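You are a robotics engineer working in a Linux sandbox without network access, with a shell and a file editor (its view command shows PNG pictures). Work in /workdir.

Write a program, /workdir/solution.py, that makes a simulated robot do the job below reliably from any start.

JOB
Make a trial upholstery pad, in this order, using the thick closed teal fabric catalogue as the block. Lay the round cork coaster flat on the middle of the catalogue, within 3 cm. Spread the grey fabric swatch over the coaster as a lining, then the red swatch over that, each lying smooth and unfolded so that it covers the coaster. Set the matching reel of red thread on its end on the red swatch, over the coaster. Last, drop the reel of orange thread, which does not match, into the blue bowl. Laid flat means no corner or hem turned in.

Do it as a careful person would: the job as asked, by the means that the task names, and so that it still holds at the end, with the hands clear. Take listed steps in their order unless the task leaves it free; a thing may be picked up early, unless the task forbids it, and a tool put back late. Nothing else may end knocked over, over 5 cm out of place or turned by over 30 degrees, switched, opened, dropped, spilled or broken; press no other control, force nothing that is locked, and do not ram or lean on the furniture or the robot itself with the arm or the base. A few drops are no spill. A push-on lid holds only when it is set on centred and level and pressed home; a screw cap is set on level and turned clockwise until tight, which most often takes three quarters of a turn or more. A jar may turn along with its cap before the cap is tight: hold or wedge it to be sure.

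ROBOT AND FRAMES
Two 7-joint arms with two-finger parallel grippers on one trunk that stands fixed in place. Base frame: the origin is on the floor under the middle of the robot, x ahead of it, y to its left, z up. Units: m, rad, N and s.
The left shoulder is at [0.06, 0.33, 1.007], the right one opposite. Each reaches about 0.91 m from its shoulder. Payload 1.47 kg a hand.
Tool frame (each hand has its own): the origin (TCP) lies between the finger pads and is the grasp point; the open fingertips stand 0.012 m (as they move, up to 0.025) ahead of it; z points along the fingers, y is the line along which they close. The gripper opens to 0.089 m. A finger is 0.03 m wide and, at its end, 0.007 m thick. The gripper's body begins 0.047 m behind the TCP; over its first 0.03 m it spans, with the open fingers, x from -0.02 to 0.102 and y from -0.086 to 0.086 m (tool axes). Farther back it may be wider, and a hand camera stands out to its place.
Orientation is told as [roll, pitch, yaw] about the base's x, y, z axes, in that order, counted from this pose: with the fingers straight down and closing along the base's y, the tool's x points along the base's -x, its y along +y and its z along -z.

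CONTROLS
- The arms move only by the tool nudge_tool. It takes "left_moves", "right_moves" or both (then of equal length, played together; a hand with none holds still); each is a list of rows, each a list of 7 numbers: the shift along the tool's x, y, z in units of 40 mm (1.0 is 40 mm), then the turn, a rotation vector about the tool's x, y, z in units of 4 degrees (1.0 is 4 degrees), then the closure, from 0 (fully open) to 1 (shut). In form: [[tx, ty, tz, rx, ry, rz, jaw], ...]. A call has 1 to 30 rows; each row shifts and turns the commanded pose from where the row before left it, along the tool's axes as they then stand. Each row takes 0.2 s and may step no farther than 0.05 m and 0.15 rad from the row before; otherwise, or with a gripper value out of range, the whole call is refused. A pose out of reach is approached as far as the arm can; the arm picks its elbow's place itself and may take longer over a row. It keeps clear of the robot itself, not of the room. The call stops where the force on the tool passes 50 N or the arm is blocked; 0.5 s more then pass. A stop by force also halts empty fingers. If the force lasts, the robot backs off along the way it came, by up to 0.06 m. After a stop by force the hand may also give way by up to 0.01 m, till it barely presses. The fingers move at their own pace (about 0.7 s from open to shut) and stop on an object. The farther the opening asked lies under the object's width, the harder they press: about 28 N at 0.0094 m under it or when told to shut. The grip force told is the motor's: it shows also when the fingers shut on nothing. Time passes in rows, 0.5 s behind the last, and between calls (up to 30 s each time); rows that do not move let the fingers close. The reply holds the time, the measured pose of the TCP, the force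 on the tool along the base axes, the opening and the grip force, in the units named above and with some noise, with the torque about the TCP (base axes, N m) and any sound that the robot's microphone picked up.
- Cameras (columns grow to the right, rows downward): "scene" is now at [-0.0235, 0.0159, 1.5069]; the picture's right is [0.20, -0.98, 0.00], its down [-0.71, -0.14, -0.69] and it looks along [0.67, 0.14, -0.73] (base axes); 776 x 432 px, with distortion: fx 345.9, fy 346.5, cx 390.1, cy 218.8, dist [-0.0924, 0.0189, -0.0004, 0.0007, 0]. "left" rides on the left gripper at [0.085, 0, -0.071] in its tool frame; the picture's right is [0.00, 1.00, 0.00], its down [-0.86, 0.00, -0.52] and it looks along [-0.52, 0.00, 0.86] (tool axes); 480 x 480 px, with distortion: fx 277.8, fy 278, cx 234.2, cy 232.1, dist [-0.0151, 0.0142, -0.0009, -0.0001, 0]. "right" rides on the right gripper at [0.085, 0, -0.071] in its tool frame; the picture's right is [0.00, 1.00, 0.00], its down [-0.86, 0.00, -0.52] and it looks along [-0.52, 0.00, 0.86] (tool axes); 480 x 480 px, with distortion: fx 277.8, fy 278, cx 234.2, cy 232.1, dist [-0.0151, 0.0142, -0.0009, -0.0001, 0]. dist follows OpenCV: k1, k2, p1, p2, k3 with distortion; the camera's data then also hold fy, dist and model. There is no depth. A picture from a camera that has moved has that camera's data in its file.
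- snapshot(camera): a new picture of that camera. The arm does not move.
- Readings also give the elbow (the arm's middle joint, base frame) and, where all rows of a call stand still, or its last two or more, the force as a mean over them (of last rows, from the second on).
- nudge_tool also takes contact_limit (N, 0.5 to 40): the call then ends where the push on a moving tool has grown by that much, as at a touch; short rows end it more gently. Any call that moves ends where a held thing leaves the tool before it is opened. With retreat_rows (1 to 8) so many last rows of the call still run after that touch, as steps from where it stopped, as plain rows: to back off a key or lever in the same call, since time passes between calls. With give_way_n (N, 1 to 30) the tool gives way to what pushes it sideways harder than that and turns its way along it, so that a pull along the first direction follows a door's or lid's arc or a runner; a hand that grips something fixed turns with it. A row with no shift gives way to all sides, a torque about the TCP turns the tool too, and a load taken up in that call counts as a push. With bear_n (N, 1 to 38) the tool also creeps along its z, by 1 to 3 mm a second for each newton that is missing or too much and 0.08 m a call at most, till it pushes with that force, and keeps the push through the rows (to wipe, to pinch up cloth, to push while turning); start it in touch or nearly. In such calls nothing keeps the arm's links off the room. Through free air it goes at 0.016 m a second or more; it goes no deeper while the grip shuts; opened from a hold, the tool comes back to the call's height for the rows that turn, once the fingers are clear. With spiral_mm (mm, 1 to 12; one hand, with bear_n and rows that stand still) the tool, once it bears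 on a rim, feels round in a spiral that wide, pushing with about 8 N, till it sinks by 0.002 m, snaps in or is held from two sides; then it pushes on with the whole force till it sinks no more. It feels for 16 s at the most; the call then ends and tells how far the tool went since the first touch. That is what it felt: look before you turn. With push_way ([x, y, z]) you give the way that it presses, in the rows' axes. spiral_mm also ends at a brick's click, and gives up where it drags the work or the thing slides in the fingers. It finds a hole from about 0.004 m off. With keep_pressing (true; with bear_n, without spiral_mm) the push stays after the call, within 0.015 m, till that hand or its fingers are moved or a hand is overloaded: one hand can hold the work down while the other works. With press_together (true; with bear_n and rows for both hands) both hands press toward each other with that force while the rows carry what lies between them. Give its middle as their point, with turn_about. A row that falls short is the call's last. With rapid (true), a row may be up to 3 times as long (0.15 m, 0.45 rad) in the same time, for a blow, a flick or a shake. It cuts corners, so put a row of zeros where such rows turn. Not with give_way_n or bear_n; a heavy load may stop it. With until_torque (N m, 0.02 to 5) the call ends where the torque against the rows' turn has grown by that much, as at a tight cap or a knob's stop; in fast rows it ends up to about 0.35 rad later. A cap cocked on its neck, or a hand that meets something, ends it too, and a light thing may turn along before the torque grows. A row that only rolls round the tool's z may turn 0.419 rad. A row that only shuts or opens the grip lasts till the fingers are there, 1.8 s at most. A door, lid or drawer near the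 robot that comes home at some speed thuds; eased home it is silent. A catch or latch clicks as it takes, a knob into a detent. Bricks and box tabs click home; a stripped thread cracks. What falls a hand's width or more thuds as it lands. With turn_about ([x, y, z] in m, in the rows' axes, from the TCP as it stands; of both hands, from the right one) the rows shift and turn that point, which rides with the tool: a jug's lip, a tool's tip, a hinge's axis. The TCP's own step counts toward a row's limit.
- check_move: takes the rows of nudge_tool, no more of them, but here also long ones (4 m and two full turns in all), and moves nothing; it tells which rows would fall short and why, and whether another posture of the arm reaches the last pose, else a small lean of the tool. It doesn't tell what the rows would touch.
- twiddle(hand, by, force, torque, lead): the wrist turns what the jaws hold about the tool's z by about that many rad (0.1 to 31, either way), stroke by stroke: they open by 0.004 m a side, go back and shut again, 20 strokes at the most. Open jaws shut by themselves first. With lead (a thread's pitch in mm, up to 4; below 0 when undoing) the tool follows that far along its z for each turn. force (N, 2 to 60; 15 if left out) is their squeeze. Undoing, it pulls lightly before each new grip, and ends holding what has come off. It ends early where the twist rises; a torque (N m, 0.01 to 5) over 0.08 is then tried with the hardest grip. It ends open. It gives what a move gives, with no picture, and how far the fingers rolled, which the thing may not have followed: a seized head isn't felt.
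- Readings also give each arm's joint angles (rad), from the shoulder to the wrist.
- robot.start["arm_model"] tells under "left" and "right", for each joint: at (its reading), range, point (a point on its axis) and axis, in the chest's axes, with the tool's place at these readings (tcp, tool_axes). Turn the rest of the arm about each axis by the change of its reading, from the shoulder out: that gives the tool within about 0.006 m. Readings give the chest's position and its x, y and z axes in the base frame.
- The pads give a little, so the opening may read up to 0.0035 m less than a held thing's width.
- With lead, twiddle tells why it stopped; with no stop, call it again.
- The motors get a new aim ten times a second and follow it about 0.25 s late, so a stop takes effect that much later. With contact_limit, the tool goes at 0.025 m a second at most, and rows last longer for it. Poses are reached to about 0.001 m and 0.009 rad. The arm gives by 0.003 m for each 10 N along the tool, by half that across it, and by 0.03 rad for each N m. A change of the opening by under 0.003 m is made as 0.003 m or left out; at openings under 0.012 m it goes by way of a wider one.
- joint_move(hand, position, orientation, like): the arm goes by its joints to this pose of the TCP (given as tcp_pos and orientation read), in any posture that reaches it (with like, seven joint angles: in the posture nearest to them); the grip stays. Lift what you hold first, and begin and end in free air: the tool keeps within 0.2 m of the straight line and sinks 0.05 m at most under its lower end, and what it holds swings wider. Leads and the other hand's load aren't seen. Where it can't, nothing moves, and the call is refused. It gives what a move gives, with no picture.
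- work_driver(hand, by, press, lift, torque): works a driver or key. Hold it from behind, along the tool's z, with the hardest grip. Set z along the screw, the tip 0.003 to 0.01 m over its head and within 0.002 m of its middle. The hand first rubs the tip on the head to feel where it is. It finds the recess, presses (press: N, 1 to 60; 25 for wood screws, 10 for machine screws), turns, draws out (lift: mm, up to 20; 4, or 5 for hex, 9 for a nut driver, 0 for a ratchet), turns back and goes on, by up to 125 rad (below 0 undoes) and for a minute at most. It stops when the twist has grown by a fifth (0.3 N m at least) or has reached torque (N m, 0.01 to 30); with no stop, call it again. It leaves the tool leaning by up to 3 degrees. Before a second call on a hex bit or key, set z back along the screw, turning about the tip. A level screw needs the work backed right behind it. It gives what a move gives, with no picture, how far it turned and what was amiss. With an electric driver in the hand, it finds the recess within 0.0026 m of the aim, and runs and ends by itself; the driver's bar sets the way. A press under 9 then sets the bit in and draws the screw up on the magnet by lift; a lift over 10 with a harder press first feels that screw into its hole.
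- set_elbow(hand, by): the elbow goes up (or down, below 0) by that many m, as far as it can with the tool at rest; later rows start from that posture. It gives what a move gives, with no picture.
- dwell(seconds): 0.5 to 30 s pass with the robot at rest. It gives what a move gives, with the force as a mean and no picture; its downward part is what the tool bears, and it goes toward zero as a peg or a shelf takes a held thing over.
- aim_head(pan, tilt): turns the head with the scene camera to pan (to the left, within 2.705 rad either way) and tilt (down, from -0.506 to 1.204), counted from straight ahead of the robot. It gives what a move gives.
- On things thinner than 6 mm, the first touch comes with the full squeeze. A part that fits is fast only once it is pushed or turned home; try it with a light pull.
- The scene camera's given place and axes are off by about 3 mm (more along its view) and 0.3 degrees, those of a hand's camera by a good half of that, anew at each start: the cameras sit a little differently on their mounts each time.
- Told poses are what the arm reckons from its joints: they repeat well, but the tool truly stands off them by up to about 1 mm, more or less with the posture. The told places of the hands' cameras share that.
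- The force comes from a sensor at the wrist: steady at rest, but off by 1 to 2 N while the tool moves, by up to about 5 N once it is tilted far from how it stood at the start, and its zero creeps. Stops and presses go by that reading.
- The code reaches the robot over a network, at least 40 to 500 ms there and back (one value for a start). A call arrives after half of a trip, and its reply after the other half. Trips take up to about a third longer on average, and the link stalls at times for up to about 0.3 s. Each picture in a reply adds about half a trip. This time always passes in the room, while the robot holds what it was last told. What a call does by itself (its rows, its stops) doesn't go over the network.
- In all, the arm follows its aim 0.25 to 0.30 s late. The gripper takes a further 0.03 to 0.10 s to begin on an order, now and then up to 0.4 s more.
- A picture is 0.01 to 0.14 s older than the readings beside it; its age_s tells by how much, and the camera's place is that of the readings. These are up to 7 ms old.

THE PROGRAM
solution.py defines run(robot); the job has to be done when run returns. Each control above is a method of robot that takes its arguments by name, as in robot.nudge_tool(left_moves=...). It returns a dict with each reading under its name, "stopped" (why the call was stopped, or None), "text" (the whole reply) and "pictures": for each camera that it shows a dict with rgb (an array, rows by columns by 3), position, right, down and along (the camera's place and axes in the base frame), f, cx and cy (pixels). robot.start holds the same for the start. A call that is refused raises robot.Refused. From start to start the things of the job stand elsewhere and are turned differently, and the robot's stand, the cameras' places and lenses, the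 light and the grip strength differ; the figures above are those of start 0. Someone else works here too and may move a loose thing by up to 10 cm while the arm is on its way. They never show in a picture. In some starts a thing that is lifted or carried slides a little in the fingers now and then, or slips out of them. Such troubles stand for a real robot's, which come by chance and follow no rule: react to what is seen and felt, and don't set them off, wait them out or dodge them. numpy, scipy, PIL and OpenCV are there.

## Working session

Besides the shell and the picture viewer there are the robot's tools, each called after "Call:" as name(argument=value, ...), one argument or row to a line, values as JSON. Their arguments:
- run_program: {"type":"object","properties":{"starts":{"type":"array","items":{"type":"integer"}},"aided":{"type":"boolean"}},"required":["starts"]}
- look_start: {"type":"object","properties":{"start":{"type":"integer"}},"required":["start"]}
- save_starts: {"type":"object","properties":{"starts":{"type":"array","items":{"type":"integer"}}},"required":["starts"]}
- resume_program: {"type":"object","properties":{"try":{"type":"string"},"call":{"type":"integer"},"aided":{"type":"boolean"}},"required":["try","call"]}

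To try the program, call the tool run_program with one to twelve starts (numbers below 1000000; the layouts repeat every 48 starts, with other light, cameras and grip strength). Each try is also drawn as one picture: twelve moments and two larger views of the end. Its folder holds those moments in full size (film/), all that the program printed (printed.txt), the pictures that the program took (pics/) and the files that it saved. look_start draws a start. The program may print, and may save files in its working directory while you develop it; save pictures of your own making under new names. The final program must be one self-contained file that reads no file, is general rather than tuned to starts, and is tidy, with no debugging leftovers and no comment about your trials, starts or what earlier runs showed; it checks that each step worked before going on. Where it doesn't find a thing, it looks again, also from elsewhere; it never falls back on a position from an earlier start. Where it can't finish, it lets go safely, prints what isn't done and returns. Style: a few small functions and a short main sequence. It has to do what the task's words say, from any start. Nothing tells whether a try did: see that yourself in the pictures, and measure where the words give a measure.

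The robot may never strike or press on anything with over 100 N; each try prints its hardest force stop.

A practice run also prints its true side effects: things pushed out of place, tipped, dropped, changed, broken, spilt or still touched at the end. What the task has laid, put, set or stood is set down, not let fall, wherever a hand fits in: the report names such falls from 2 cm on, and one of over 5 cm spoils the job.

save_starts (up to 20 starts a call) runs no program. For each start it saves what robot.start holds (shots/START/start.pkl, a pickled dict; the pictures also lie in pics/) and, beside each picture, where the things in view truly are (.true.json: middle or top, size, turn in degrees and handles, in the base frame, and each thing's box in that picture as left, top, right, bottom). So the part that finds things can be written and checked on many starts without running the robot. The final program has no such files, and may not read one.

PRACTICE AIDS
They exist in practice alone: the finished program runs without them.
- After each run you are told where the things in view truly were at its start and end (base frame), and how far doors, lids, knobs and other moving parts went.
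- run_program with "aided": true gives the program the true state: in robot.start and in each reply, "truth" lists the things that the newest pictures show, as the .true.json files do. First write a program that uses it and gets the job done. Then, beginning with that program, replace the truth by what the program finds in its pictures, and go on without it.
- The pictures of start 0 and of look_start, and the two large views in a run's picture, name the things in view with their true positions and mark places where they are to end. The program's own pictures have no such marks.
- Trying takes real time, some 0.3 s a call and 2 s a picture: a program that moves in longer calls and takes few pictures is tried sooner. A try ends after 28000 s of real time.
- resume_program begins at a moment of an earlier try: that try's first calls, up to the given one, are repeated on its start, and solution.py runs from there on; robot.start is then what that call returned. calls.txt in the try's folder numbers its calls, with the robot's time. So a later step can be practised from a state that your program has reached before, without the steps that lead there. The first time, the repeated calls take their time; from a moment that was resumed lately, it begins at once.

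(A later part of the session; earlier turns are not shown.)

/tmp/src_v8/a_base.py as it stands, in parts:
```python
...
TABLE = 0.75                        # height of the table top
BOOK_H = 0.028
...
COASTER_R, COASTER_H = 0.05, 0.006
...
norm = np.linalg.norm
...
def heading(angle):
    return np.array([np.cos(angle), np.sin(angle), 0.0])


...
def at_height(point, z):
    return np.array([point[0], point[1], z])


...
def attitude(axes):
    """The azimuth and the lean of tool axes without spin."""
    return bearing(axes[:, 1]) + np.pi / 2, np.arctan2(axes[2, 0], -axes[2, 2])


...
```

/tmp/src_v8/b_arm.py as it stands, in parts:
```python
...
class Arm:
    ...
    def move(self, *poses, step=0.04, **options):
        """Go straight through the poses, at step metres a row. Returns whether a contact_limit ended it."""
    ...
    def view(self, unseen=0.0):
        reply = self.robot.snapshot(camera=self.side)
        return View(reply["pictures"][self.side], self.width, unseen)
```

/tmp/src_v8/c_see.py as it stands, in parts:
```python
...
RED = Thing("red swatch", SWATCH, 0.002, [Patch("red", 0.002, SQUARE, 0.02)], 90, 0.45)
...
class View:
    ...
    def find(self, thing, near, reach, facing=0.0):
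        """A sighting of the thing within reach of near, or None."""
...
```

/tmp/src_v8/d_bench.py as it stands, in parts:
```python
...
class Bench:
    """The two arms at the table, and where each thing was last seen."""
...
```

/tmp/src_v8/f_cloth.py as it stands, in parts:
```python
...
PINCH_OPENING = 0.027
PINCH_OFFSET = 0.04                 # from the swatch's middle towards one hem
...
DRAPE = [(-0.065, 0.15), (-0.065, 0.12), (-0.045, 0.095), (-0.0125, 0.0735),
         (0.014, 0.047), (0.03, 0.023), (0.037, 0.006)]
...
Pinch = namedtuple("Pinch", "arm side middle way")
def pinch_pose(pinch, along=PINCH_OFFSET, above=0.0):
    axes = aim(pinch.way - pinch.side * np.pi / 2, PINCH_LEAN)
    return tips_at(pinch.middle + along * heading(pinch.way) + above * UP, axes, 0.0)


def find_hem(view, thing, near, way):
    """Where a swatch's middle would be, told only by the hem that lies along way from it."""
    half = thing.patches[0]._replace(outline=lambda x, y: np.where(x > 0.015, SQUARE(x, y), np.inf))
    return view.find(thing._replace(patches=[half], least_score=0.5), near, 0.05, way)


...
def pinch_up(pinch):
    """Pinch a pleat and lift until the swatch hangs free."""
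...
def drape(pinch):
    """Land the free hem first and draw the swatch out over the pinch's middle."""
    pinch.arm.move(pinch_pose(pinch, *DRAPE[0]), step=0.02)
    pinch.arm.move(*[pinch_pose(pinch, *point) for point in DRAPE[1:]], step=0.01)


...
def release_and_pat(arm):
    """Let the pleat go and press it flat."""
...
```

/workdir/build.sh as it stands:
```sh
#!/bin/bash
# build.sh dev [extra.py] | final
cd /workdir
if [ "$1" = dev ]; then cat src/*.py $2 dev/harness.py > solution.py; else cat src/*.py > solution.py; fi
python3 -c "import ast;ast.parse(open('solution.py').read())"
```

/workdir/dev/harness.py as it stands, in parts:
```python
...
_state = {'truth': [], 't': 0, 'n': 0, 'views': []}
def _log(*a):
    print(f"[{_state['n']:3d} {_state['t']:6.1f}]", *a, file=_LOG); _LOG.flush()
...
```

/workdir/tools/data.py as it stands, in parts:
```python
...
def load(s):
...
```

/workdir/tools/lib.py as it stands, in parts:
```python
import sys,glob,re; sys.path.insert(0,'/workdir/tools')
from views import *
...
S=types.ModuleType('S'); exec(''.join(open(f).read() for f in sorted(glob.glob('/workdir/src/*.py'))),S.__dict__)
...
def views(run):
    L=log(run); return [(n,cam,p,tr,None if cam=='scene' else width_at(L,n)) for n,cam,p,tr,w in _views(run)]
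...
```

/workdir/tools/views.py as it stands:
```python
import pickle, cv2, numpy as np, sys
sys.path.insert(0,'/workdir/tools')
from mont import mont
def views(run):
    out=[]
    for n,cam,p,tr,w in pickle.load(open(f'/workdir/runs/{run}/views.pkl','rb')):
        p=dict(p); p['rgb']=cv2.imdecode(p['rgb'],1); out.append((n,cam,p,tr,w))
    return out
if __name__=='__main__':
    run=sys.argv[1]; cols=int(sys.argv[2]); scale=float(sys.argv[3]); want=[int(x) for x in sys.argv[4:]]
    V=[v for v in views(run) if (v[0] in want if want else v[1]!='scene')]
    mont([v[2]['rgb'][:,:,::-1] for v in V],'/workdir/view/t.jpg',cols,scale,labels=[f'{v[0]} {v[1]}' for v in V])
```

View /workdir/view/t.jpg

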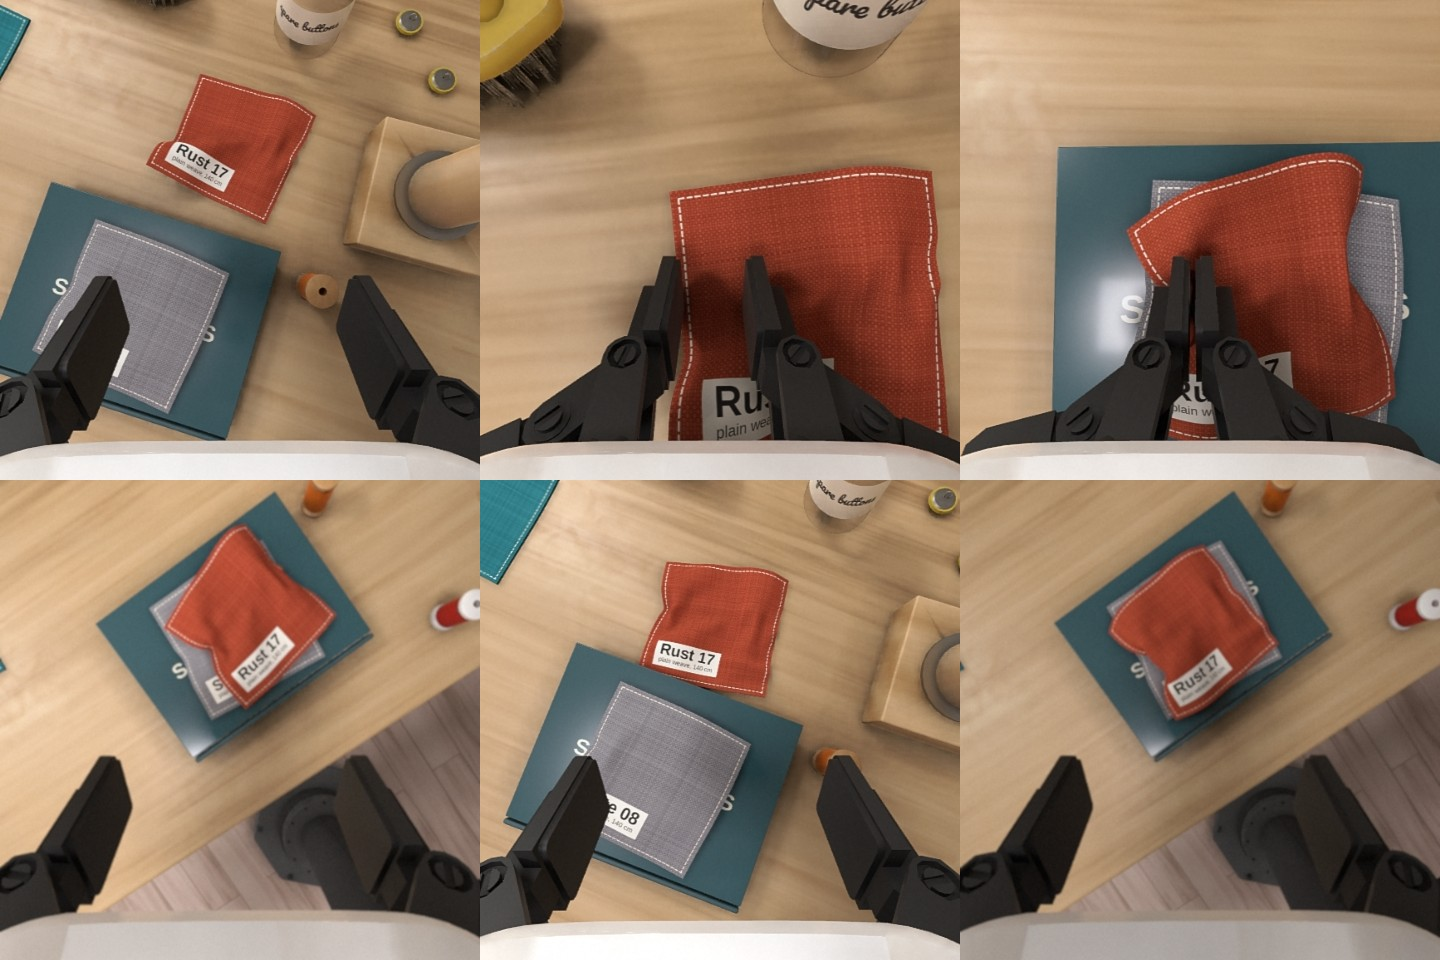

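```bash
cd /workdir && head -5 runs/055_start227/calls.txt; sed -n 78,108p runs/055_start227/calls.txt | tr '\n' ';'; echo; grep -c snapshot runs/055_start227/calls.txt; ls runs/055_start227/pics/*.png | wc -l; paste <(grep snapshot runs/055_start227/calls.txt | head -26) <(ls runs/055_start227/pics | grep png | grep -v ^000 | head -26); cat src/c_see.py
```

```text
1 3.6 s joint_move
2 7.3 s joint_move
3 9.4 s joint_move
4 10.8 s aim_head
5 11.0 s snapshot
78 154.1 s nudge_tool;79 154.3 s snapshot;80 156.8 s nudge_tool;81 159.8 s joint_move;82 161.7 s joint_move;83 163.9 s joint_move;84 165.6 s nudge_tool;85 165.8 s snapshot;86 169.0 s nudge_tool;87 169.2 s snapshot;88 171.6 s nudge_tool;89 175.8 s nudge_tool;90 177.8 s nudge_tool;91 178.8 s nudge_tool;92 180.7 s nudge_tool;93 181.7 s nudge_tool;94 183.6 s nudge_tool;95 184.5 s nudge_tool;96 186.5 s nudge_tool;97 186.7 s snapshot;98 194.5 s nudge_tool;99 197.6 s nudge_tool;100 200.7 s nudge_tool;101 201.0 s snapshot;102 202.2 s nudge_tool;103 207.1 s nudge_tool;104 207.4 s snapshot;105 211.7 s nudge_tool;106 214.5 s nudge_tool;107 219.4 s nudge_tool;108 222.0 s nudge_tool;
62
65
5 11.0 s snapshot	006_scene.png
8 19.4 s snapshot	010_left.png
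10 22.7 s snapshot	013_left.png
12 25.2 s snapshot	015_left.png
14 27.3 s snapshot	017_left.png
16 29.6 s snapshot	020_left.png
20 36.5 s snapshot	025_left.png
25 48.3 s snapshot	032_left.png
27 52.4 s snapshot	034_left.png
36 75.9 s snapshot	046_left.png
46 93.4 s snapshot	059_left.png
48 95.6 s snapshot	061_left.png
50 97.5 s snapshot	064_left.png
52 100.8 s snapshot	066_left.png
60 116.1 s snapshot	077_left.png
64 129.9 s snapshot	082_left.png
67 136.4 s snapshot	086_left.png
77 152.2 s snapshot	098_left.png
79 154.3 s snapshot	100_left.png
85 165.8 s snapshot	108_right.png
87 169.2 s snapshot	110_right.png
97 186.7 s snapshot	122_right.png
101 201.0 s snapshot	127_right.png
104 207.4 s snapshot	130_right.png
115 232.1 s snapshot	143_right.png
117 234.2 s snapshot	145_right.png


# ---------------------------------------------------------------- seeing

# Log colour ratios (red/green, blue/green) relative to the table's wood, and their tolerances.
TINTS = {
    "wood": [(0.01, -0.03), (0.14, 0.09)],
    "cork": [(0.08, -0.10), (0.14, 0.13)],
    "teal": [(-0.50, 0.29), (0.19, 0.14)],
    "grey": [(-0.16, 0.29), (0.11, 0.10)],
    "white": [(-0.14, 0.23), (0.12, 0.11)],
    "red": [(0.64, -0.04), (0.24, 0.20)],
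    "crimson": [(0.95, 0.07), (0.30, 0.25)],
    "thread": [(1.10, 0.10), (0.26, 0.25)],
    "orange": [(0.50, -0.58), (0.22, 0.25)],
    "warm": [(0.25, -0.30), (0.40, 0.35)],
    "blue": [(-0.40, 0.50), (0.20, 0.10)],
}

# A patch of one colour at some height; outline gives the signed distance from its border.
Patch = namedtuple("Patch", "colour height outline band")
Thing = namedtuple("Thing", "name size height patches turns least_score toppled", defaults=[None])
Sighting = namedtuple("Sighting", "at turn score")


def disc(radius):
    return lambda x, y: np.hypot(x, y) - radius


def rectangle(length, width):
    return lambda x, y: np.maximum(abs(x) - length / 2, abs(y) - width / 2)


def corner(x, y):
    """The near left corner of the table, whose left edge runs along x."""
    return np.where(np.hypot(x, y) < 0.2, np.maximum(-x, y), np.inf)


SQUARE = rectangle(SWATCH, SWATCH)
WHITE_END = Patch("white", REEL_H, disc(REEL_R), 0.01)
HOLE = Patch("spot", REEL_H, disc(0.003), 0.008)
THREAD = rectangle(0.033, 0.025)
TABLE_CORNER = Thing("table corner", 0.4, 0, [Patch("wood", 0, corner, 0.02)], 80, 0.5)
CATALOGUE = Thing("catalogue", 0.22, BOOK_H, [Patch("teal", BOOK_H - 0.004, rectangle(*BOOK), 0.02)], 180, 0.45)
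COASTER = Thing("coaster", 0.1, COASTER_H, [Patch("cork", COASTER_H, disc(COASTER_R), 0.025)], 0, 0.6)
GREY = Thing("grey swatch", SWATCH, 0.002, [Patch("grey", 0.002, SQUARE, 0.02)], 90, 0.7)
RED = Thing("red swatch", SWATCH, 0.002, [Patch("red", 0.002, SQUARE, 0.02)], 90, 0.45)
BOWL = Thing("bowl", 0.13, BOWL_H, [Patch("blue", BOWL_H, disc(BOWL_R), 0.03)], 0, 0.45)
RED_REEL = Thing("red reel", 0.03, REEL_H, [WHITE_END, Patch("crimson", 0.01, disc(REEL_R), 0.012)], 0, 0.2,
                 Thing("red reel", 0.05, 2 * REEL_R, [Patch("thread", REEL_R, THREAD, 0.012)], 180, 0.42))
ORANGE_REEL = Thing("orange reel", 0.03, REEL_H, [Patch("orange", 0.01, disc(REEL_R), 0.012)], 0, 0.35,
                    Thing("orange reel", 0.05, 2 * REEL_R, [Patch("orange", REEL_R, THREAD, 0.012)], 180, 0.6))
RED_END = Thing("red reel", 0.03, REEL_H, [WHITE_END, HOLE], 0, 0.5)
ORANGE_END = Thing("orange reel", 0.01, REEL_H, [HOLE], 0, 0.65)


def blur(image, sigma):
    return cv2.GaussianBlur(image, (0, 0), sigma)


class View:
    """A picture in which things are found by laying their outlines over its colours.

    What the picture does not show counts as fitting by the share unseen."""

    def __init__(self, picture, opening=None, unseen=0.0):
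        self.camera, self.unseen = picture, unseen
        level = np.log(picture["rgb"].astype(np.float32) + 8)
        smooth = blur(level, 0.7)
        colour = np.dstack([smooth[..., ::2] - smooth[..., 1:2], smooth[..., 1]])
        colour -= self.wood(colour.reshape(-1, 3)[::7])
        self.tint, self.light = colour[..., :2], colour[..., 2]
        self.grain = (level[..., 1] - blur(level[..., 1], 2)) * np.exp(np.minimum(self.light + 0.3, 0))
        self.clear = np.ones_like(self.light) if opening is None else self.past_fingers(opening)

    def past_fingers(self, opening):
        """The pixels of a hand's camera that the hand itself does not hide."""
        row, column = np.indices(self.light.shape)
        aside = abs(column - self.camera["cx"])
        outer = 1300 * opening + np.interp(row, [250, 330, 380, 410], [28, 60, 125, 210])
        hidden = (row > 250) & (aside > 1080 * opening - 2) & (aside < outer) | (row > 420)
        return np.float32(~hidden)

    @staticmethod
    def wood(colours):
        """The colour of the table in this light: that of the yellower ones among the warm pixels."""
        usual = np.array([0.18, -0.3, 5.1])
        warm = colours[(abs(colours - usual) < [0.16, 0.18, 0.8]).all(axis=1)]
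        if len(warm) < 500:
            return usual
        return np.median(warm[abs(warm[:, 1] - np.percentile(warm[:, 1], 20)) < 0.08], axis=0)

    def layer(self, colour):
        """How well each pixel fits a colour, from 0 to 1."""
        if colour == "spot":
            return np.clip((cv2.morphologyEx(self.light, cv2.MORPH_BLACKHAT, np.ones((15, 15))) - 0.15) / 0.4, 0, 1)
        tint = blur(self.tint, 1.2) if colour == "cork" else self.tint
        middle, tolerance = TINTS[colour]
        fit = np.clip(2.5 - 1.5 * norm((tint - middle) / tolerance, axis=2), 0, 1)
        if colour == "cork":
            speckle = np.sqrt(abs(cv2.cornerMinEigenVal(self.grain, 5, ksize=1)))
            fit *= np.clip((speckle - 1.3 * np.percentile(speckle, 25) - 0.006) / 0.01, 0, 1)
        darkest = {"grey": -0.8, "white": -0.5}.get(colour, -2.5)
        return (fit * np.clip((self.light - darkest) / 0.2, 0, 1)).astype(np.float32)

    def pixels(self, points):
        cam = self.camera
        rays = (points - cam["position"]) @ np.array([cam["right"], cam["down"], cam["along"]]).T
        x, y = np.moveaxis(rays[..., :2] / np.maximum(rays[..., 2:], 1e-3), -1, 0)
        k1, k2, p1, p2, k3 = cam["dist"]
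        r2 = np.minimum(x * x + y * y, 3.0)
        k = 1 + r2 * (k1 + r2 * (k2 + r2 * k3))
        u = cam["f"] * (x * k + 2 * p1 * x * y + p2 * (r2 + 2 * x * x)) + cam["cx"]
        v = cam["fy"] * (y * k + p1 * (r2 + 2 * y * y) + 2 * p2 * x * y) + cam["cy"]
        return np.dstack([u, v]).clip(-9, 9999).astype(np.float32)

    def plan(self, layer, middle, reach, cell):
        """Seen from above, on the level through middle: where a colour is, and where it is not."""
        both = (np.dstack([layer, 1 - layer]) - self.unseen) * self.clear[..., None]
        x, y = grid(reach, cell)
        pixels = self.pixels(middle + np.dstack([x, y, 0 * x]))
        return cv2.split(cv2.remap(both, pixels, None, cv2.INTER_LINEAR) + self.unseen)

    def share(self, colour, middle, radius):
        """How much of a level disc shows a colour."""
        plan, _ = self.plan(self.layer(colour), middle, radius, 0.001)
        return plan[np.hypot(*grid(radius, 0.001)) < radius].mean()

    def match(self, thing, near, reach, turns, cell):
        """The best fit of a thing that stands on the level of near, within reach of it."""
        x, y = grid(reach, cell)
        scores = np.ones((len(turns), *x.shape)) * (np.hypot(x, y) <= reach)
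        for patch in thing.patches:
            size = 0.65 * thing.size + patch.band
            u, v = grid(size, cell)
            plans = self.plan(self.layer(patch.colour), near + patch.height * UP, x.max() + u.max(), cell)
            for score, turn in zip(scores, turns):
                distance = patch.outline(u * np.cos(turn) + v * np.sin(turn), v * np.cos(turn) - u * np.sin(turn))
                for plan, side in zip(plans, (-1, 1)):
                    band = np.clip(side * distance / cell + 0.5, 0, 1) * (abs(distance) < patch.band)
                    cover = cv2.matchTemplate(plan, (band / band.sum()).astype(np.float32), cv2.TM_CCORR)
                    score *= cover
        k, i, j = np.unravel_index(scores.argmax(), scores.shape)
        return Sighting(near + [x[i, j], y[i, j], 0], turns[k], scores[k, i, j])

    def find(self, thing, near, reach, facing=0.0):
        """A sighting of the thing within reach of near, or None."""
        turns = facing + rad(np.arange(-thing.turns / 2, thing.turns / 2 + 1, 5))
        rough = self.match(thing, near, reach, turns, 0.005 if thing.size > 0.1 else 0.002)
        turns = rough.turn + rad(np.arange(-4, 5) if thing.turns else [0])
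        fine = self.match(thing, rough.at, 0.01, turns, 0.00125)
        return fine if fine.score >= thing.least_score else None


def grid(reach, cell):
    steps = np.arange(-round(reach / cell), round(reach / cell) + 1) * cell
    return np.meshgrid(steps, steps, indexing="ij")
```

```bash
cd /workdir && python3 - <<'E'
import sys,json; sys.path.insert(0,'tools')
from lib import *
for n in (122,127,130):
    p=json.load(open(f'runs/055_start227/pics/{n}_right.json'))
    r,d,a=[np.array(p[k]) for k in ('right','down','along')]
    z=-0.52*d+0.86*a; z/=np.linalg.norm(z); y=r; x=np.cross(y,z); ax=np.array([x,y,z]).T
    pos=np.array(p['position'])-ax@S.CAMERA
    az,lean=S.attitude(ax)
    tips=pos+ax@[-0.015,0,0.0244]
    print(n,pos,np.degrees([az,lean]),'roll',np.degrees(y[2]),'tips',tips)
E
cat > dev/y1.py <<'E'

def _experiment(robot):
    bench = Bench(robot); arm = bench.right
    arm.opening = PINCH_OPENING
    az = attitude(arm.axes)[0]; way = az - np.pi / 2
    tips = arm.pos + arm.axes @ [-0.015, 0, 0.0244]
    take = Pinch(arm, -1, at_height(tips - PINCH_OFFSET * heading(way), TABLE), way)
    lw = 0.028 - np.pi / 2
    lay = Pinch(arm, -1, at_height(_TIPS - 0.037 * heading(lw), TABLE + BOOK_H + COASTER_H), lw)
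    pinch_up(take)
    arm.view(); robot.snapshot(camera='scene')
    for k in range(3):
        arm.move(pinch_pose(lay, *DRAPE[0]), step=0.02)
        arm.view(); robot.snapshot(camera='scene')
        drape(lay)
        find_hem(arm.view(unseen=0.5), RED._replace(turns=30), lay.middle, lay.way + np.pi)
        if k < 2: arm.move(*[pinch_pose(lay, *point) for point in DRAPE[::-1]], step=0.015)
    release_and_pat(arm)
    bench.view(arm, lay.middle, 0.3).find(RED, lay.middle, 0.05)
def _verdict(robot): pass
E
```

```text
122 [ 0.795 -0.109  0.779] [-2.275 35.33 ] roll 0.7333859777674537 tips [ 0.797 -0.109  0.75 ]
127 [0.615 0.024 0.962] [ 1.622 35.131] roll -0.017188733853924696 tips [0.617 0.024 0.933]
130 [ 0.618 -0.077  0.819] [ 1.61  35.151] roll 0.0 tips [ 0.62  -0.077  0.79 ]
```

```bash
cd /workdir && sed -i 's/^def _experiment(robot):/_TIPS = np.array([0.62, -0.077, 0.79])\ndef _experiment(robot):/' dev/y1.py && ./build.sh dev dev/y1.py
```

```text
(no output)
```

Call:
resume_program(
  try="055_start227",
  call=97,
  aided=true,
)

```text
start 227: the program ran to its end; ended at 248 s after 35 calls; force stops 0; side effects: none; picture: runs/056_start227/film.png
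truly, at the start (base frame, m): coaster middle [0.652, 0.364, 0.753], turned -45.0 degrees; fabric catalogue middle [0.617, -0.039, 0.764], turned -88.0 degrees; fabric swatch middle [0.796, 0.089, 0.751], its own corners [[0.729, 0.153, 0.751], [0.733, 0.024, 0.751], [0.862, 0.026, 0.751], [0.858, 0.155, 0.751]], 100% lying open; coaster top [0.652, 0.364, 0.756], turned -45.0 degrees; fabric swatch middle [0.796, -0.071, 0.751], its own corners [[0.734, -0.003, 0.752], [0.728, -0.132, 0.751], [0.857, -0.139, 0.751], [0.863, -0.01, 0.751]], 100% lying open; thread spool middle [0.509, -0.239, 0.771], turned -77.0 degrees; thread spool middle [0.687, -0.186, 0.771], turned -9.0 degrees; slop bowl middle [0.574, -0.454, 0.793], turned -9.0 degrees; fabric catalogue cover middle [0.621, -0.039, 0.776], turned to -0.0 degrees (shut 0.0, open 178.0)
truly, at the end (base frame, m): coaster middle [0.62, -0.042, 0.781], turned -10.0 degrees; fabric catalogue middle [0.617, -0.039, 0.764], turned -88.0 degrees; fabric swatch middle [0.615, -0.039, 0.783], its own corners [[0.556, 0.031, 0.779], [0.546, -0.098, 0.779], [0.675, -0.108, 0.779], [0.681, 0.021, 0.779]], 100% lying open; coaster top [0.62, -0.042, 0.784], turned -10.0 degrees; fabric swatch middle [0.612, -0.043, 0.785], its own corners [[0.537, 0.01, 0.779], [0.562, -0.117, 0.779], [0.682, -0.097, 0.78], [0.664, 0.03, 0.779]], 100% lying open; thread spool middle [0.509, -0.239, 0.771], turned -77.0 degrees; thread spool middle [0.687, -0.186, 0.771], turned -9.0 degrees; slop bowl middle [0.574, -0.454, 0.793], turned -9.0 degrees; fabric catalogue cover middle [0.621, -0.039, 0.776], turned to -0.0 degrees (shut 0.0, open 178.0); spare sofa leg middle [0.8, -0.26, 0.879], turned -86.0 degrees; spare corner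 block middle [0.8, -0.26, 0.769], turned -86.0 degrees; sewing drawer middle [0.67, 0.047, 0.637], slid to 0.0 (shut 0.0, open 0.32); lid middle [0.94, -0.1, 0.839], turned -90.0 degrees
truly, parts that move: fabric catalogue cover turns from 0 (shut) to 178 (open) degrees: -0 at the start, -0 to -0 on the way, -0 at the end; sewing drawer slides from 0 (shut) to 320 (open) mm: 0 at the start, 0 to 0 on the way, 0 at the end; sticky lint roll turns from 0 (shut) to 360 (open) degrees: -0 at the start, -0 to -0 on the way, -0 at the end; dial turns from 0 (shut) to 355 (open) degrees: 0 at the start, 0 to 0 on the way, 0 at the end
```

```bash
cd /workdir && cut -c1-230 runs/056_start227/log.txt | head -50; cat > tools/vs.py <<'E'
"""vs.py RUN [cols] [size] [cams]: the views of a dev run"""
import sys; sys.path.insert(0,'/workdir/tools')
from lib import *
import cv2
cols=int(sys.argv[2]) if len(sys.argv)>2 else 4; sz=int(sys.argv[3]) if len(sys.argv)>3 else 360
T=[]
for v in views(sys.argv[1]):
    im=cv2.imdecode(v[2]['rgb'],1)[...,::-1]
    if v[1]=='scene':
        if len(sys.argv)>4: continue
        im=im[20:240,330:550]
    im=cv2.resize(np.ascontiguousarray(im),(sz,sz),interpolation=cv2.INTER_CUBIC); cv2.putText(im,f'{v[0]}{v[1][0]}',(2,14),0,0.5,(0,255,255),1); T.append(im)
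while len(T)%cols: T.append(np.zeros((sz,sz,3),np.uint8))
cv2.imwrite('/workdir/view/t.jpg',np.vstack([np.hstack(T[i:i+cols]) for i in range(0,len(T),cols)]),[1,88])
E
python3 tools/vs.py 056_start227
```

```text
[  0    0.0] >> pinch_up 
[  1  190.0]   nudge r [ 0.796 -0.11   0.779] w 0.0021 F [ 0.  -0.1  7.5] q [ 0.6  1.  -0.3  1.4 -0.   0.2  0.5] el 1.12 {'bear_n': 8.0, 'T': array([-0.02, -0.02,  0.03])} 
[  2  193.1]   nudge r [ 0.797 -0.06   0.92 ] w 0.0021 F [0.  0.6 0.9] q [ 0.6  0.8 -0.4  1.2 -0.   0.6  0.5] el 1.16  
[  5  197.0]   nudge r [0.615 0.024 0.964] w 0.0021 F [0.  0.2 0.7] q [ 1.1  0.4 -0.5  1.8 -0.3  0.5  0.9] el 1.26  
[  7  197.0] >> drape 
[  8  198.6]   nudge r [0.615 0.024 0.964] w 0.0021 F [0.1 0.4 0.5] q [ 1.1  0.4 -0.5  1.8 -0.3  0.5  0.9] el 1.26  
[  9  204.3]   nudge r [ 0.617 -0.077  0.82 ] w 0.0021 F [ 0.1 -0.1  0.8] q [ 1.   0.5 -0.6  2.1 -0.4  0.   0.9] el 1.24  
[ 10  204.3] SEE red swatch 0.61 ok [ 0.609 -0.051  0.784] 91 err [-4. -4.] centre=[0.613, -0.047, 0.791] lies_open=0.89 top_z=0.808
[ 11  209.8]   nudge r [0.615 0.024 0.964] w 0.0021 F [0.2 0.4 0.8] q [ 1.1  0.4 -0.5  1.8 -0.3  0.5  0.9] el 1.26  
[ 12  210.8]   nudge r [0.615 0.024 0.964] w 0.0021 F [0.3 0.1 0.6] q [ 1.1  0.4 -0.5  1.8 -0.3  0.5  0.9] el 1.26  
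[ 14  210.8] >> drape 
[ 15  212.4]   nudge r [0.615 0.024 0.964] w 0.0021 F [0.3 0.3 0.5] q [ 1.1  0.4 -0.5  1.8 -0.3  0.5  0.9] el 1.26  
[ 16  217.4]   nudge r [ 0.617 -0.077  0.82 ] w 0.0021 F [0.1 0.8 0.4] q [ 1.   0.5 -0.6  2.1 -0.4  0.   0.9] el 1.24  
[ 17  217.4] SEE red swatch 0.62 ok [ 0.611 -0.051  0.784] 94 err [-2. -3.] centre=[0.613, -0.048, 0.791] lies_open=0.9 top_z=0.806
[ 18  222.0]   nudge r [0.615 0.025 0.965] w 0.0021 F [0.1 0.3 0.6] q [ 1.1  0.4 -0.5  1.8 -0.3  0.5  0.9] el 1.26  
[ 19  222.9]   nudge r [0.615 0.025 0.964] w 0.0021 F [0.1 0.  0.5] q [ 1.1  0.4 -0.5  1.8 -0.3  0.5  0.9] el 1.26  
[ 21  222.9] >> drape 
[ 22  224.7]   nudge r [0.615 0.025 0.964] w 0.0021 F [0.1 0.4 0.5] q [ 1.1  0.4 -0.5  1.8 -0.3  0.5  0.9] el 1.26  
[ 23  229.8]   nudge r [ 0.617 -0.077  0.82 ] w 0.0021 F [0.3 0.4 1. ] q [ 1.   0.5 -0.6  2.1 -0.3  0.   0.9] el 1.24  
[ 24  229.8] SEE red swatch 0.62 ok [ 0.611 -0.051  0.784] 95 err [-2. -3.] centre=[0.613, -0.048, 0.791] lies_open=0.9 top_z=0.807
[ 24  229.8] >> release_and_pat 
[ 25  232.0]   nudge r [ 0.617 -0.076  0.82 ] w 0.0399 F [0.3 0.5 0.9] q [ 1.   0.5 -0.6  2.1 -0.3  0.   0.9] el 1.24  
[ 26  233.2]   nudge r [ 0.617 -0.077  0.851] w 0.0399 F [-0.2  0.5  1.1] q [ 1.   0.5 -0.6  2.1 -0.3  0.1  0.8] el 1.25  
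[ 27  234.6]   nudge r [ 0.617 -0.077  0.85 ] w 0.0 F [0.2 0.3 0.8] q [ 1.   0.5 -0.6  2.1 -0.3  0.1  0.8] el 1.25  
[ 28  235.7]   nudge r [ 0.617 -0.077  0.829] w 0.0 F [0.1 0.4 1.1] q [ 1.   0.5 -0.6  2.1 -0.3  0.   0.8] el 1.24  
[ 29  238.0]   nudge r [ 0.617 -0.076  0.814] w 0.0 F [0.  0.6 2.8] q [ 1.   0.6 -0.6  2.1 -0.3 -0.   0.9] el 1.23 {'contact_limit': 4.0, 'T': array([-0.07,  0.04,  0.  ])} 
[ 30  240.1]   nudge r [ 0.617 -0.076  0.913] w 0.0889 F [0.3 0.4 0.8] q [ 1.   0.3 -0.6  2.1 -0.4  0.2  0.8] el 1.27  
[ 31  241.2]   joint l [0.239 0.665 1.08 ] w 0.0889 F [0.1 0.3 0.4] q [-1.1 -0.5 -0.   2.2 -0.   1.2  0. ] el 1.29  
[ 32  243.7]   nudge r [ 0.406 -0.174  1.08 ] w 0.0889 F [0.  0.7 0.1] q [ 1.  -0.6 -0.5  2.2 -0.3  1.3  0.2] el 1.28  
[ 33  246.0]   joint r [ 0.397 -0.155  1.08 ] w 0.0889 F [-0.3  0.3  0.2] q [ 0.5 -0.5  0.   2.2  0.   1.2 -0. ] el 1.29  
[ 34  247.9]   nudge r [ 0.521 -0.091  0.982] w 0.0889 F [0.5 0.6 0.5] q [ 0.5 -0.1  0.   2.3  0.   0.5 -0. ] el 1.3  
[ 35  247.9] SEE red swatch 0.72 ok [ 0.611 -0.041  0.784] 9 err [-1.  2.] centre=[0.612, -0.043, 0.785] lies_open=1.0 top_z=0.791Traceback (most recent call last):
  File "/workdir/tools/vs.py", line 8, in <module>
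    im=cv2.imdecode(v[2]['rgb'],1)[...,::-1]
       ~~~~~~~~~~~~^^^^^^^^^^^^^^^
cv2.error: OpenCV(4.12.0) /io/opencv/modules/imgcodecs/src/loadsave.cpp:1268: error: (-215:Assertion failed) buf.checkVector(1, CV_8U) > 0 in function 'imdecode_'
```

View /workdir/view/t.jpg

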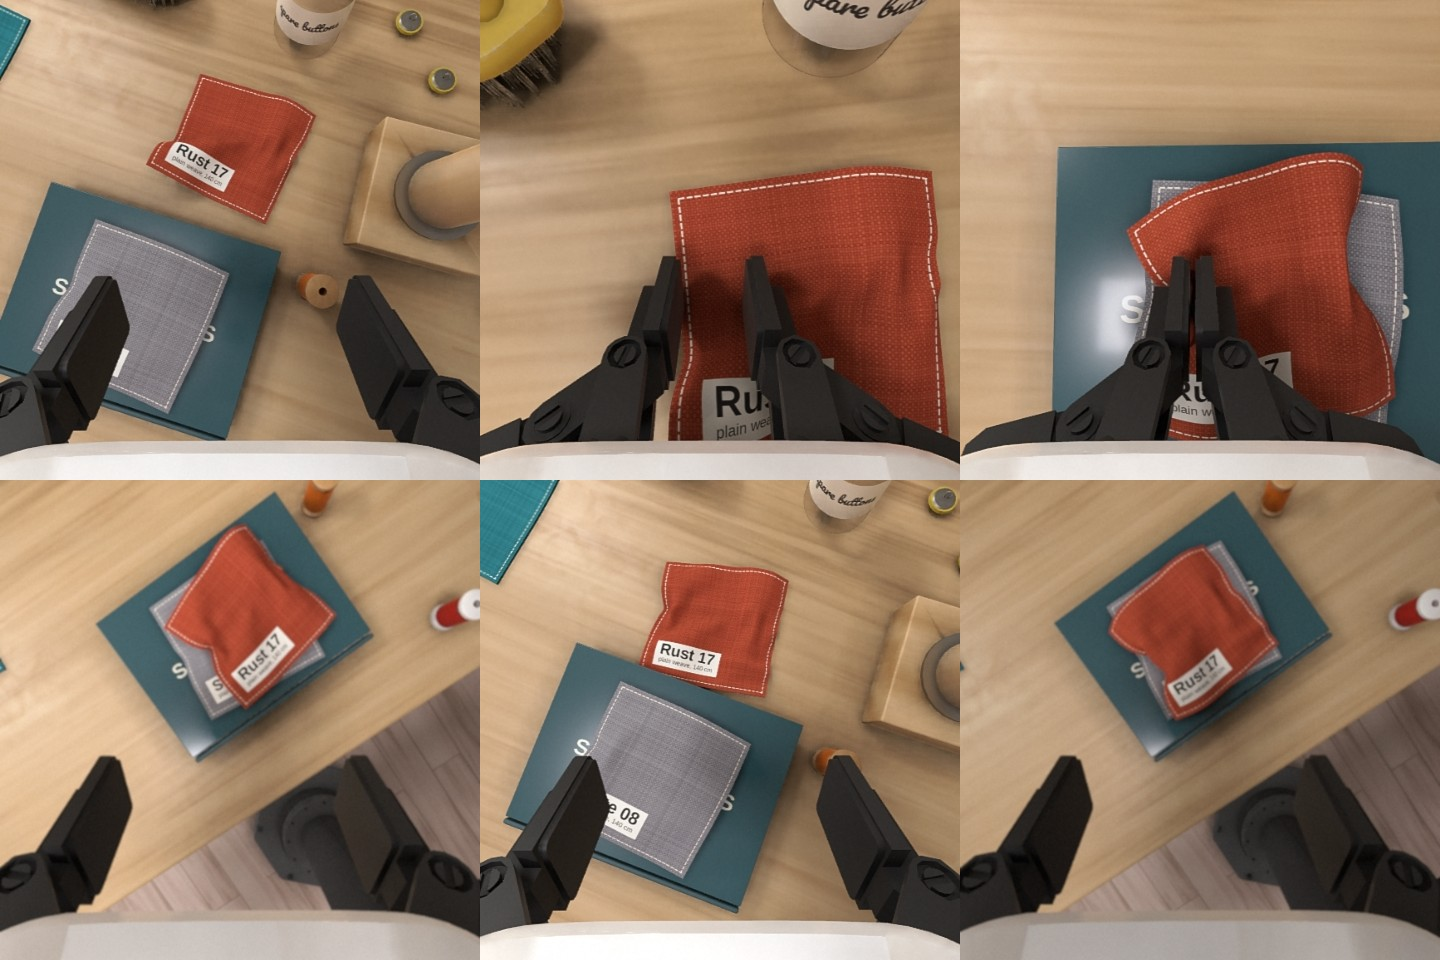

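```bash
cd /workdir && cat tools/lib.py | head -40; sed -i "s/    im=cv2.imdecode(v\[2\]\['rgb'\],1)\[...,::-1\]/    im=v[2]['rgb'][...,::-1]/" tools/vs.py; cat > dev/y2.py <<'E'

_TIPS = np.array([0.62, -0.077, 0.79])
def _experiment(robot):
    bench = Bench(robot); arm = bench.right
    arm.opening = 0.0
    _log(robot.start['text'])
    lw = 0.028 - np.pi / 2
    lay = Pinch(arm, -1, at_height(_TIPS - 0.037 * heading(lw), TABLE + BOOK_H + COASTER_H), lw)
    arm.view(); robot.snapshot(camera='scene')
    for k in range(3):
        arm.move(pinch_pose(lay, *DRAPE[0]), step=0.02)
        arm.view(); robot.snapshot(camera='scene')
        drape(lay)
        find_hem(arm.view(unseen=0.5), RED._replace(turns=30), lay.middle, lay.way + np.pi)
        if k < 2: arm.move(*[pinch_pose(lay, *point) for point in DRAPE[::-1]], step=0.015)
    release_and_pat(arm)
    bench.view(arm, lay.middle, 0.3).find(RED, lay.middle, 0.05)
def _verdict(robot): pass
E
./build.sh dev dev/y2.py
```

```text
import sys,glob,re; sys.path.insert(0,'/workdir/tools')
from views import *
import types
S=types.ModuleType('S'); exec(''.join(open(f).read() for f in sorted(glob.glob('/workdir/src/*.py'))),S.__dict__)
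np.set_printoptions(precision=3,suppress=True,linewidth=200)
def log(run): return open(f'/workdir/runs/{run}/log.txt').read().split('\n')
def runs(*pats): return [d.split('/')[-1] for p in pats for d in sorted(glob.glob(f'/workdir/runs/{p}*'))]
def width_at(L,n):
    w=0.0888
    for l in L:
        m=re.match(r'\[\s*(\d+) .* w ([\d.]+) F',l)
        if m and int(m[1])<n: w=float(m[2])
    return w
def phase_at(L,n):
    ph=''
    for l in L:
        m=re.match(r'\[\s*(\d+) .*>> (\w+)',l)
        if m and int(m[1])<n: ph=m[2]
    return ph
def truth(V,n,name):
    for v in sorted(V,key=lambda v:abs(v[0]-n)):
        ts=[t for t in v[3] if t['name']==name and 'centre' in t]
        if ts: return ts

_views=views
def views(run):
    L=log(run); return [(n,cam,p,tr,None if cam=='scene' else width_at(L,n)) for n,cam,p,tr,w in _views(run)]
import json,os,cv2
def pic(run,n):
    f=glob.glob(f'/workdir/runs/{run}/pics/{n:03d}_*.json')[0]
    p={k:(np.array(v) if isinstance(v,list) else v) for k,v in json.load(open(f)).items()}; p['rgb']=cv2.imread(f[:-5]+'.png')[...,::-1]
    return p
def pics(run): return sorted({int(os.path.basename(f)[:3]) for f in glob.glob(f'/workdir/runs/{run}/pics/*.png')})
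```

Call:
resume_program(
  try="055_start227",
  call=99,
  aided=true,
)

```text
start 227: the program ran to its end; ended at 250 s after 33 calls; force stops 0; side effects: none; picture: runs/057_start227/film.png
truly, at the start (base frame, m): coaster middle [0.652, 0.364, 0.753], turned -45.0 degrees; fabric catalogue middle [0.617, -0.039, 0.764], turned -88.0 degrees; fabric swatch middle [0.796, 0.089, 0.751], its own corners [[0.729, 0.153, 0.751], [0.733, 0.024, 0.751], [0.862, 0.026, 0.751], [0.858, 0.155, 0.751]], 100% lying open; coaster top [0.652, 0.364, 0.756], turned -45.0 degrees; fabric swatch middle [0.796, -0.071, 0.751], its own corners [[0.734, -0.003, 0.752], [0.728, -0.132, 0.751], [0.857, -0.139, 0.751], [0.863, -0.01, 0.751]], 100% lying open; thread spool middle [0.509, -0.239, 0.771], turned -77.0 degrees; thread spool middle [0.687, -0.186, 0.771], turned -9.0 degrees; slop bowl middle [0.574, -0.454, 0.793], turned -9.0 degrees; fabric catalogue cover middle [0.621, -0.039, 0.776], turned to -0.0 degrees (shut 0.0, open 178.0)
truly, at the end (base frame, m): fabric catalogue middle [0.617, -0.039, 0.764], turned -88.0 degrees; fabric swatch middle [0.615, -0.038, 0.783], its own corners [[0.556, 0.031, 0.779], [0.548, -0.098, 0.779], [0.676, -0.106, 0.779], [0.681, 0.023, 0.779]], 100% lying open; coaster top [0.62, -0.042, 0.784], turned -10.0 degrees; fabric swatch middle [0.62, -0.045, 0.796], its own corners [[0.604, 0.031, 0.82], [0.555, -0.071, 0.781], [0.673, -0.11, 0.779], [0.659, 0.013, 0.792]], 69% lying open; thread spool middle [0.509, -0.239, 0.771], turned -77.0 degrees; thread spool middle [0.687, -0.186, 0.771], turned -9.0 degrees; slop bowl middle [0.574, -0.454, 0.793], turned -9.0 degrees; fabric catalogue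 cover middle [0.621, -0.039, 0.776], turned to -0.0 degrees (shut 0.0, open 178.0); spare sofa leg middle [0.8, -0.26, 0.879], turned -86.0 degrees; spare corner block middle [0.8, -0.26, 0.769], turned -86.0 degrees; sewing drawer middle [0.67, 0.047, 0.637], slid to 0.0 (shut 0.0, open 0.32); lid middle [0.94, -0.1, 0.839], turned -90.0 degrees
truly, parts that move: fabric catalogue cover turns from 0 (shut) to 178 (open) degrees: -0 at the start, -0 to -0 on the way, -0 at the end; sewing drawer slides from 0 (shut) to 320 (open) mm: 0 at the start, 0 to 0 on the way, 0 at the end; dial turns from 0 (shut) to 355 (open) degrees: 0 at the start, 0 to 0 on the way, 0 at the end; sticky lint roll turns from 0 (shut) to 360 (open) degrees: -0 at the start, -0 to -0 on the way, -0 at the end
```

```bash
cd /workdir && grep -v "nudge\|joint " runs/057_start227/log.txt | cut -c1-200 | head -50;  python3 tools/vs.py 057_start227 4 300; cp view/t.jpg view/u.jpg; python3 tools/vs.py 056_start227 4 300;  python3 -c "
import cv2,numpy as np
cv2.imwrite('view/t.jpg',np.vstack([cv2.imread('view/t.jpg')[:600],cv2.imread('view/u.jpg')]),[1,88])"
```

```text
[  0    0.0] t: 197.6
left_tcp_pos: [0.2396, 0.6646, 1.08]
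left_orientation: [0.002, 0.174, -2.067]
left_contact_force: [-0.4, 0.4, 0.4]
left_ft_torque: [-0.06, -0.06, -0.02]
left_width: 0.0889
left_gripper_force: 0.1
left_elbow: [0.0199, 0.2512, 1.291]
right_tcp_pos: [0.7954, -0.0617, 0.9202]
right_orientation: [0.0, 0.609, 3.101]
right_contact_force: [0.1, 0.4, 0.7]
right_ft_torque: [-0.03, 0.07, 0.03]
right_width: 0.0024
right_gripper_force: 6.7
right_elbow: [0.2739, -0.1982, 1.1659]
right joints allow a turn about the tool's z of: [2.967, -4.014]
chest position: [-0.0001, -0.0, 1.007]
chest axes: [[1.0, 0.0, 0.0], [0.0, 1.0, 0.0], [0.0, 0.0, 1.0]]
head pan, tilt: [-0.143, 0.848]
[  5  201.5] >> drape 
[  8  208.1] SEE red swatch 0.43 NO [ 0.609 -0.074  0.784] 81 err [-20. -23.] centre=[0.629, -0.051, 0.795] lies_open=0.55 top_z=0.82
[ 12  213.6] >> drape 
[ 15  220.4] SEE red swatch 0.42 NO [ 0.599 -0.059  0.784] 81 err [-16. -19.] centre=[0.615, -0.04, 0.783] lies_open=1.0 top_z=0.789
[ 19  226.0] >> drape 
[ 22  232.6] SEE red swatch 0.43 NO [ 0.6   -0.059  0.784] 91 err [-15. -19.] centre=[0.615, -0.04, 0.783] lies_open=1.0 top_z=0.789
[ 22  232.6] >> release_and_pat 
[ 33  249.2] SEE red swatch 0.42 NO [ 0.64  -0.038  0.784] -23 err [20.  7.] centre=[0.62, -0.045, 0.796] lies_open=0.69 top_z=0.828
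```

View /workdir/view/t.jpg

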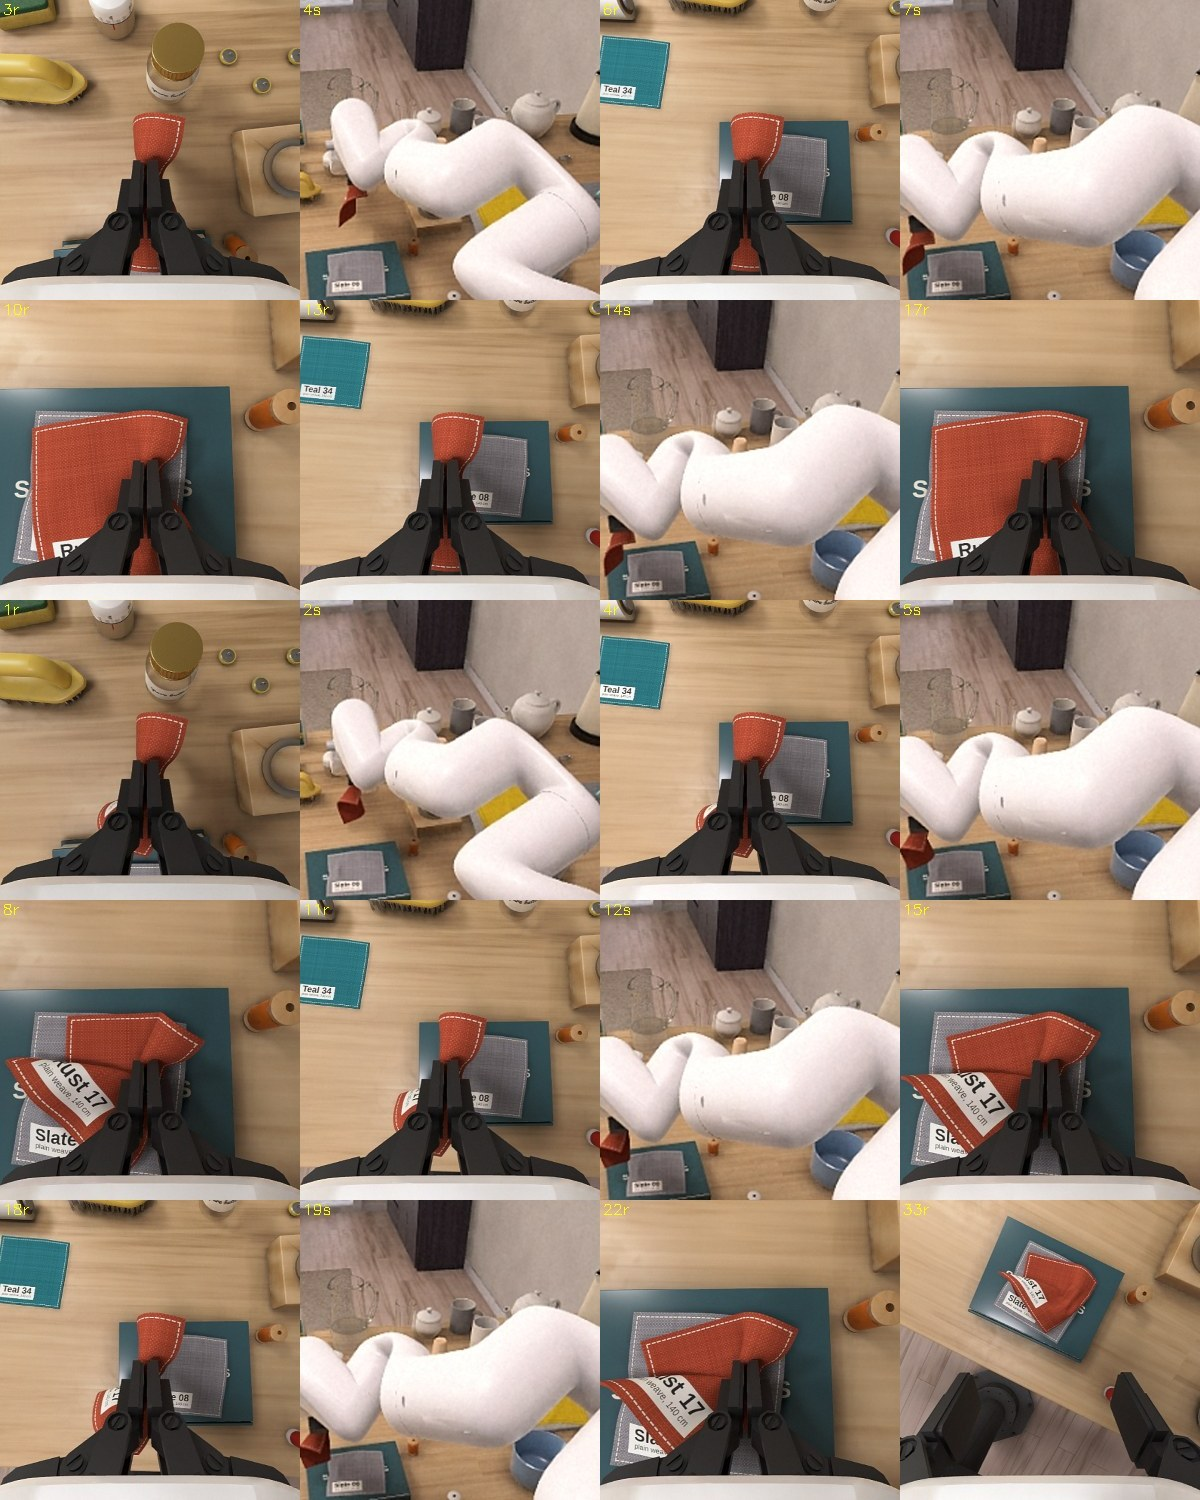

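```bash
cd /workdir && cat > dev/y3.py <<'E'

def _experiment(robot):
    bench = Bench(robot); arm = bench.right
    arm.opening = 0.0
    _log(robot.start['text'])
    az = attitude(arm.axes)[0]; way = az - np.pi / 2
    tips = arm.pos + arm.axes @ [-0.015, 0, 0.0244]
    take = Pinch(arm, -1, at_height(tips - PINCH_OFFSET * heading(way), TABLE), way)
    def look():
        arm.view(); robot.snapshot(camera='scene')
        for t in _state['truth']:
            if t['name'] == 'fabric swatch' and t['centre'][0] > 0.7 and t['centre'][1] < 0.03: _log({k: t[k] for k in ('centre', 'own_corners', 'lies_open', 'top_z')})
    look()
    for f in (0.2, 0.4, 0.7, 1.0):
        arm.move(pinch_pose(take, PINCH_OFFSET - 0.05 * f, 0.15 * f), step=0.02); look()
def _verdict(robot): pass
E
./build.sh dev dev/y3.py
```

```text
(no output)
```

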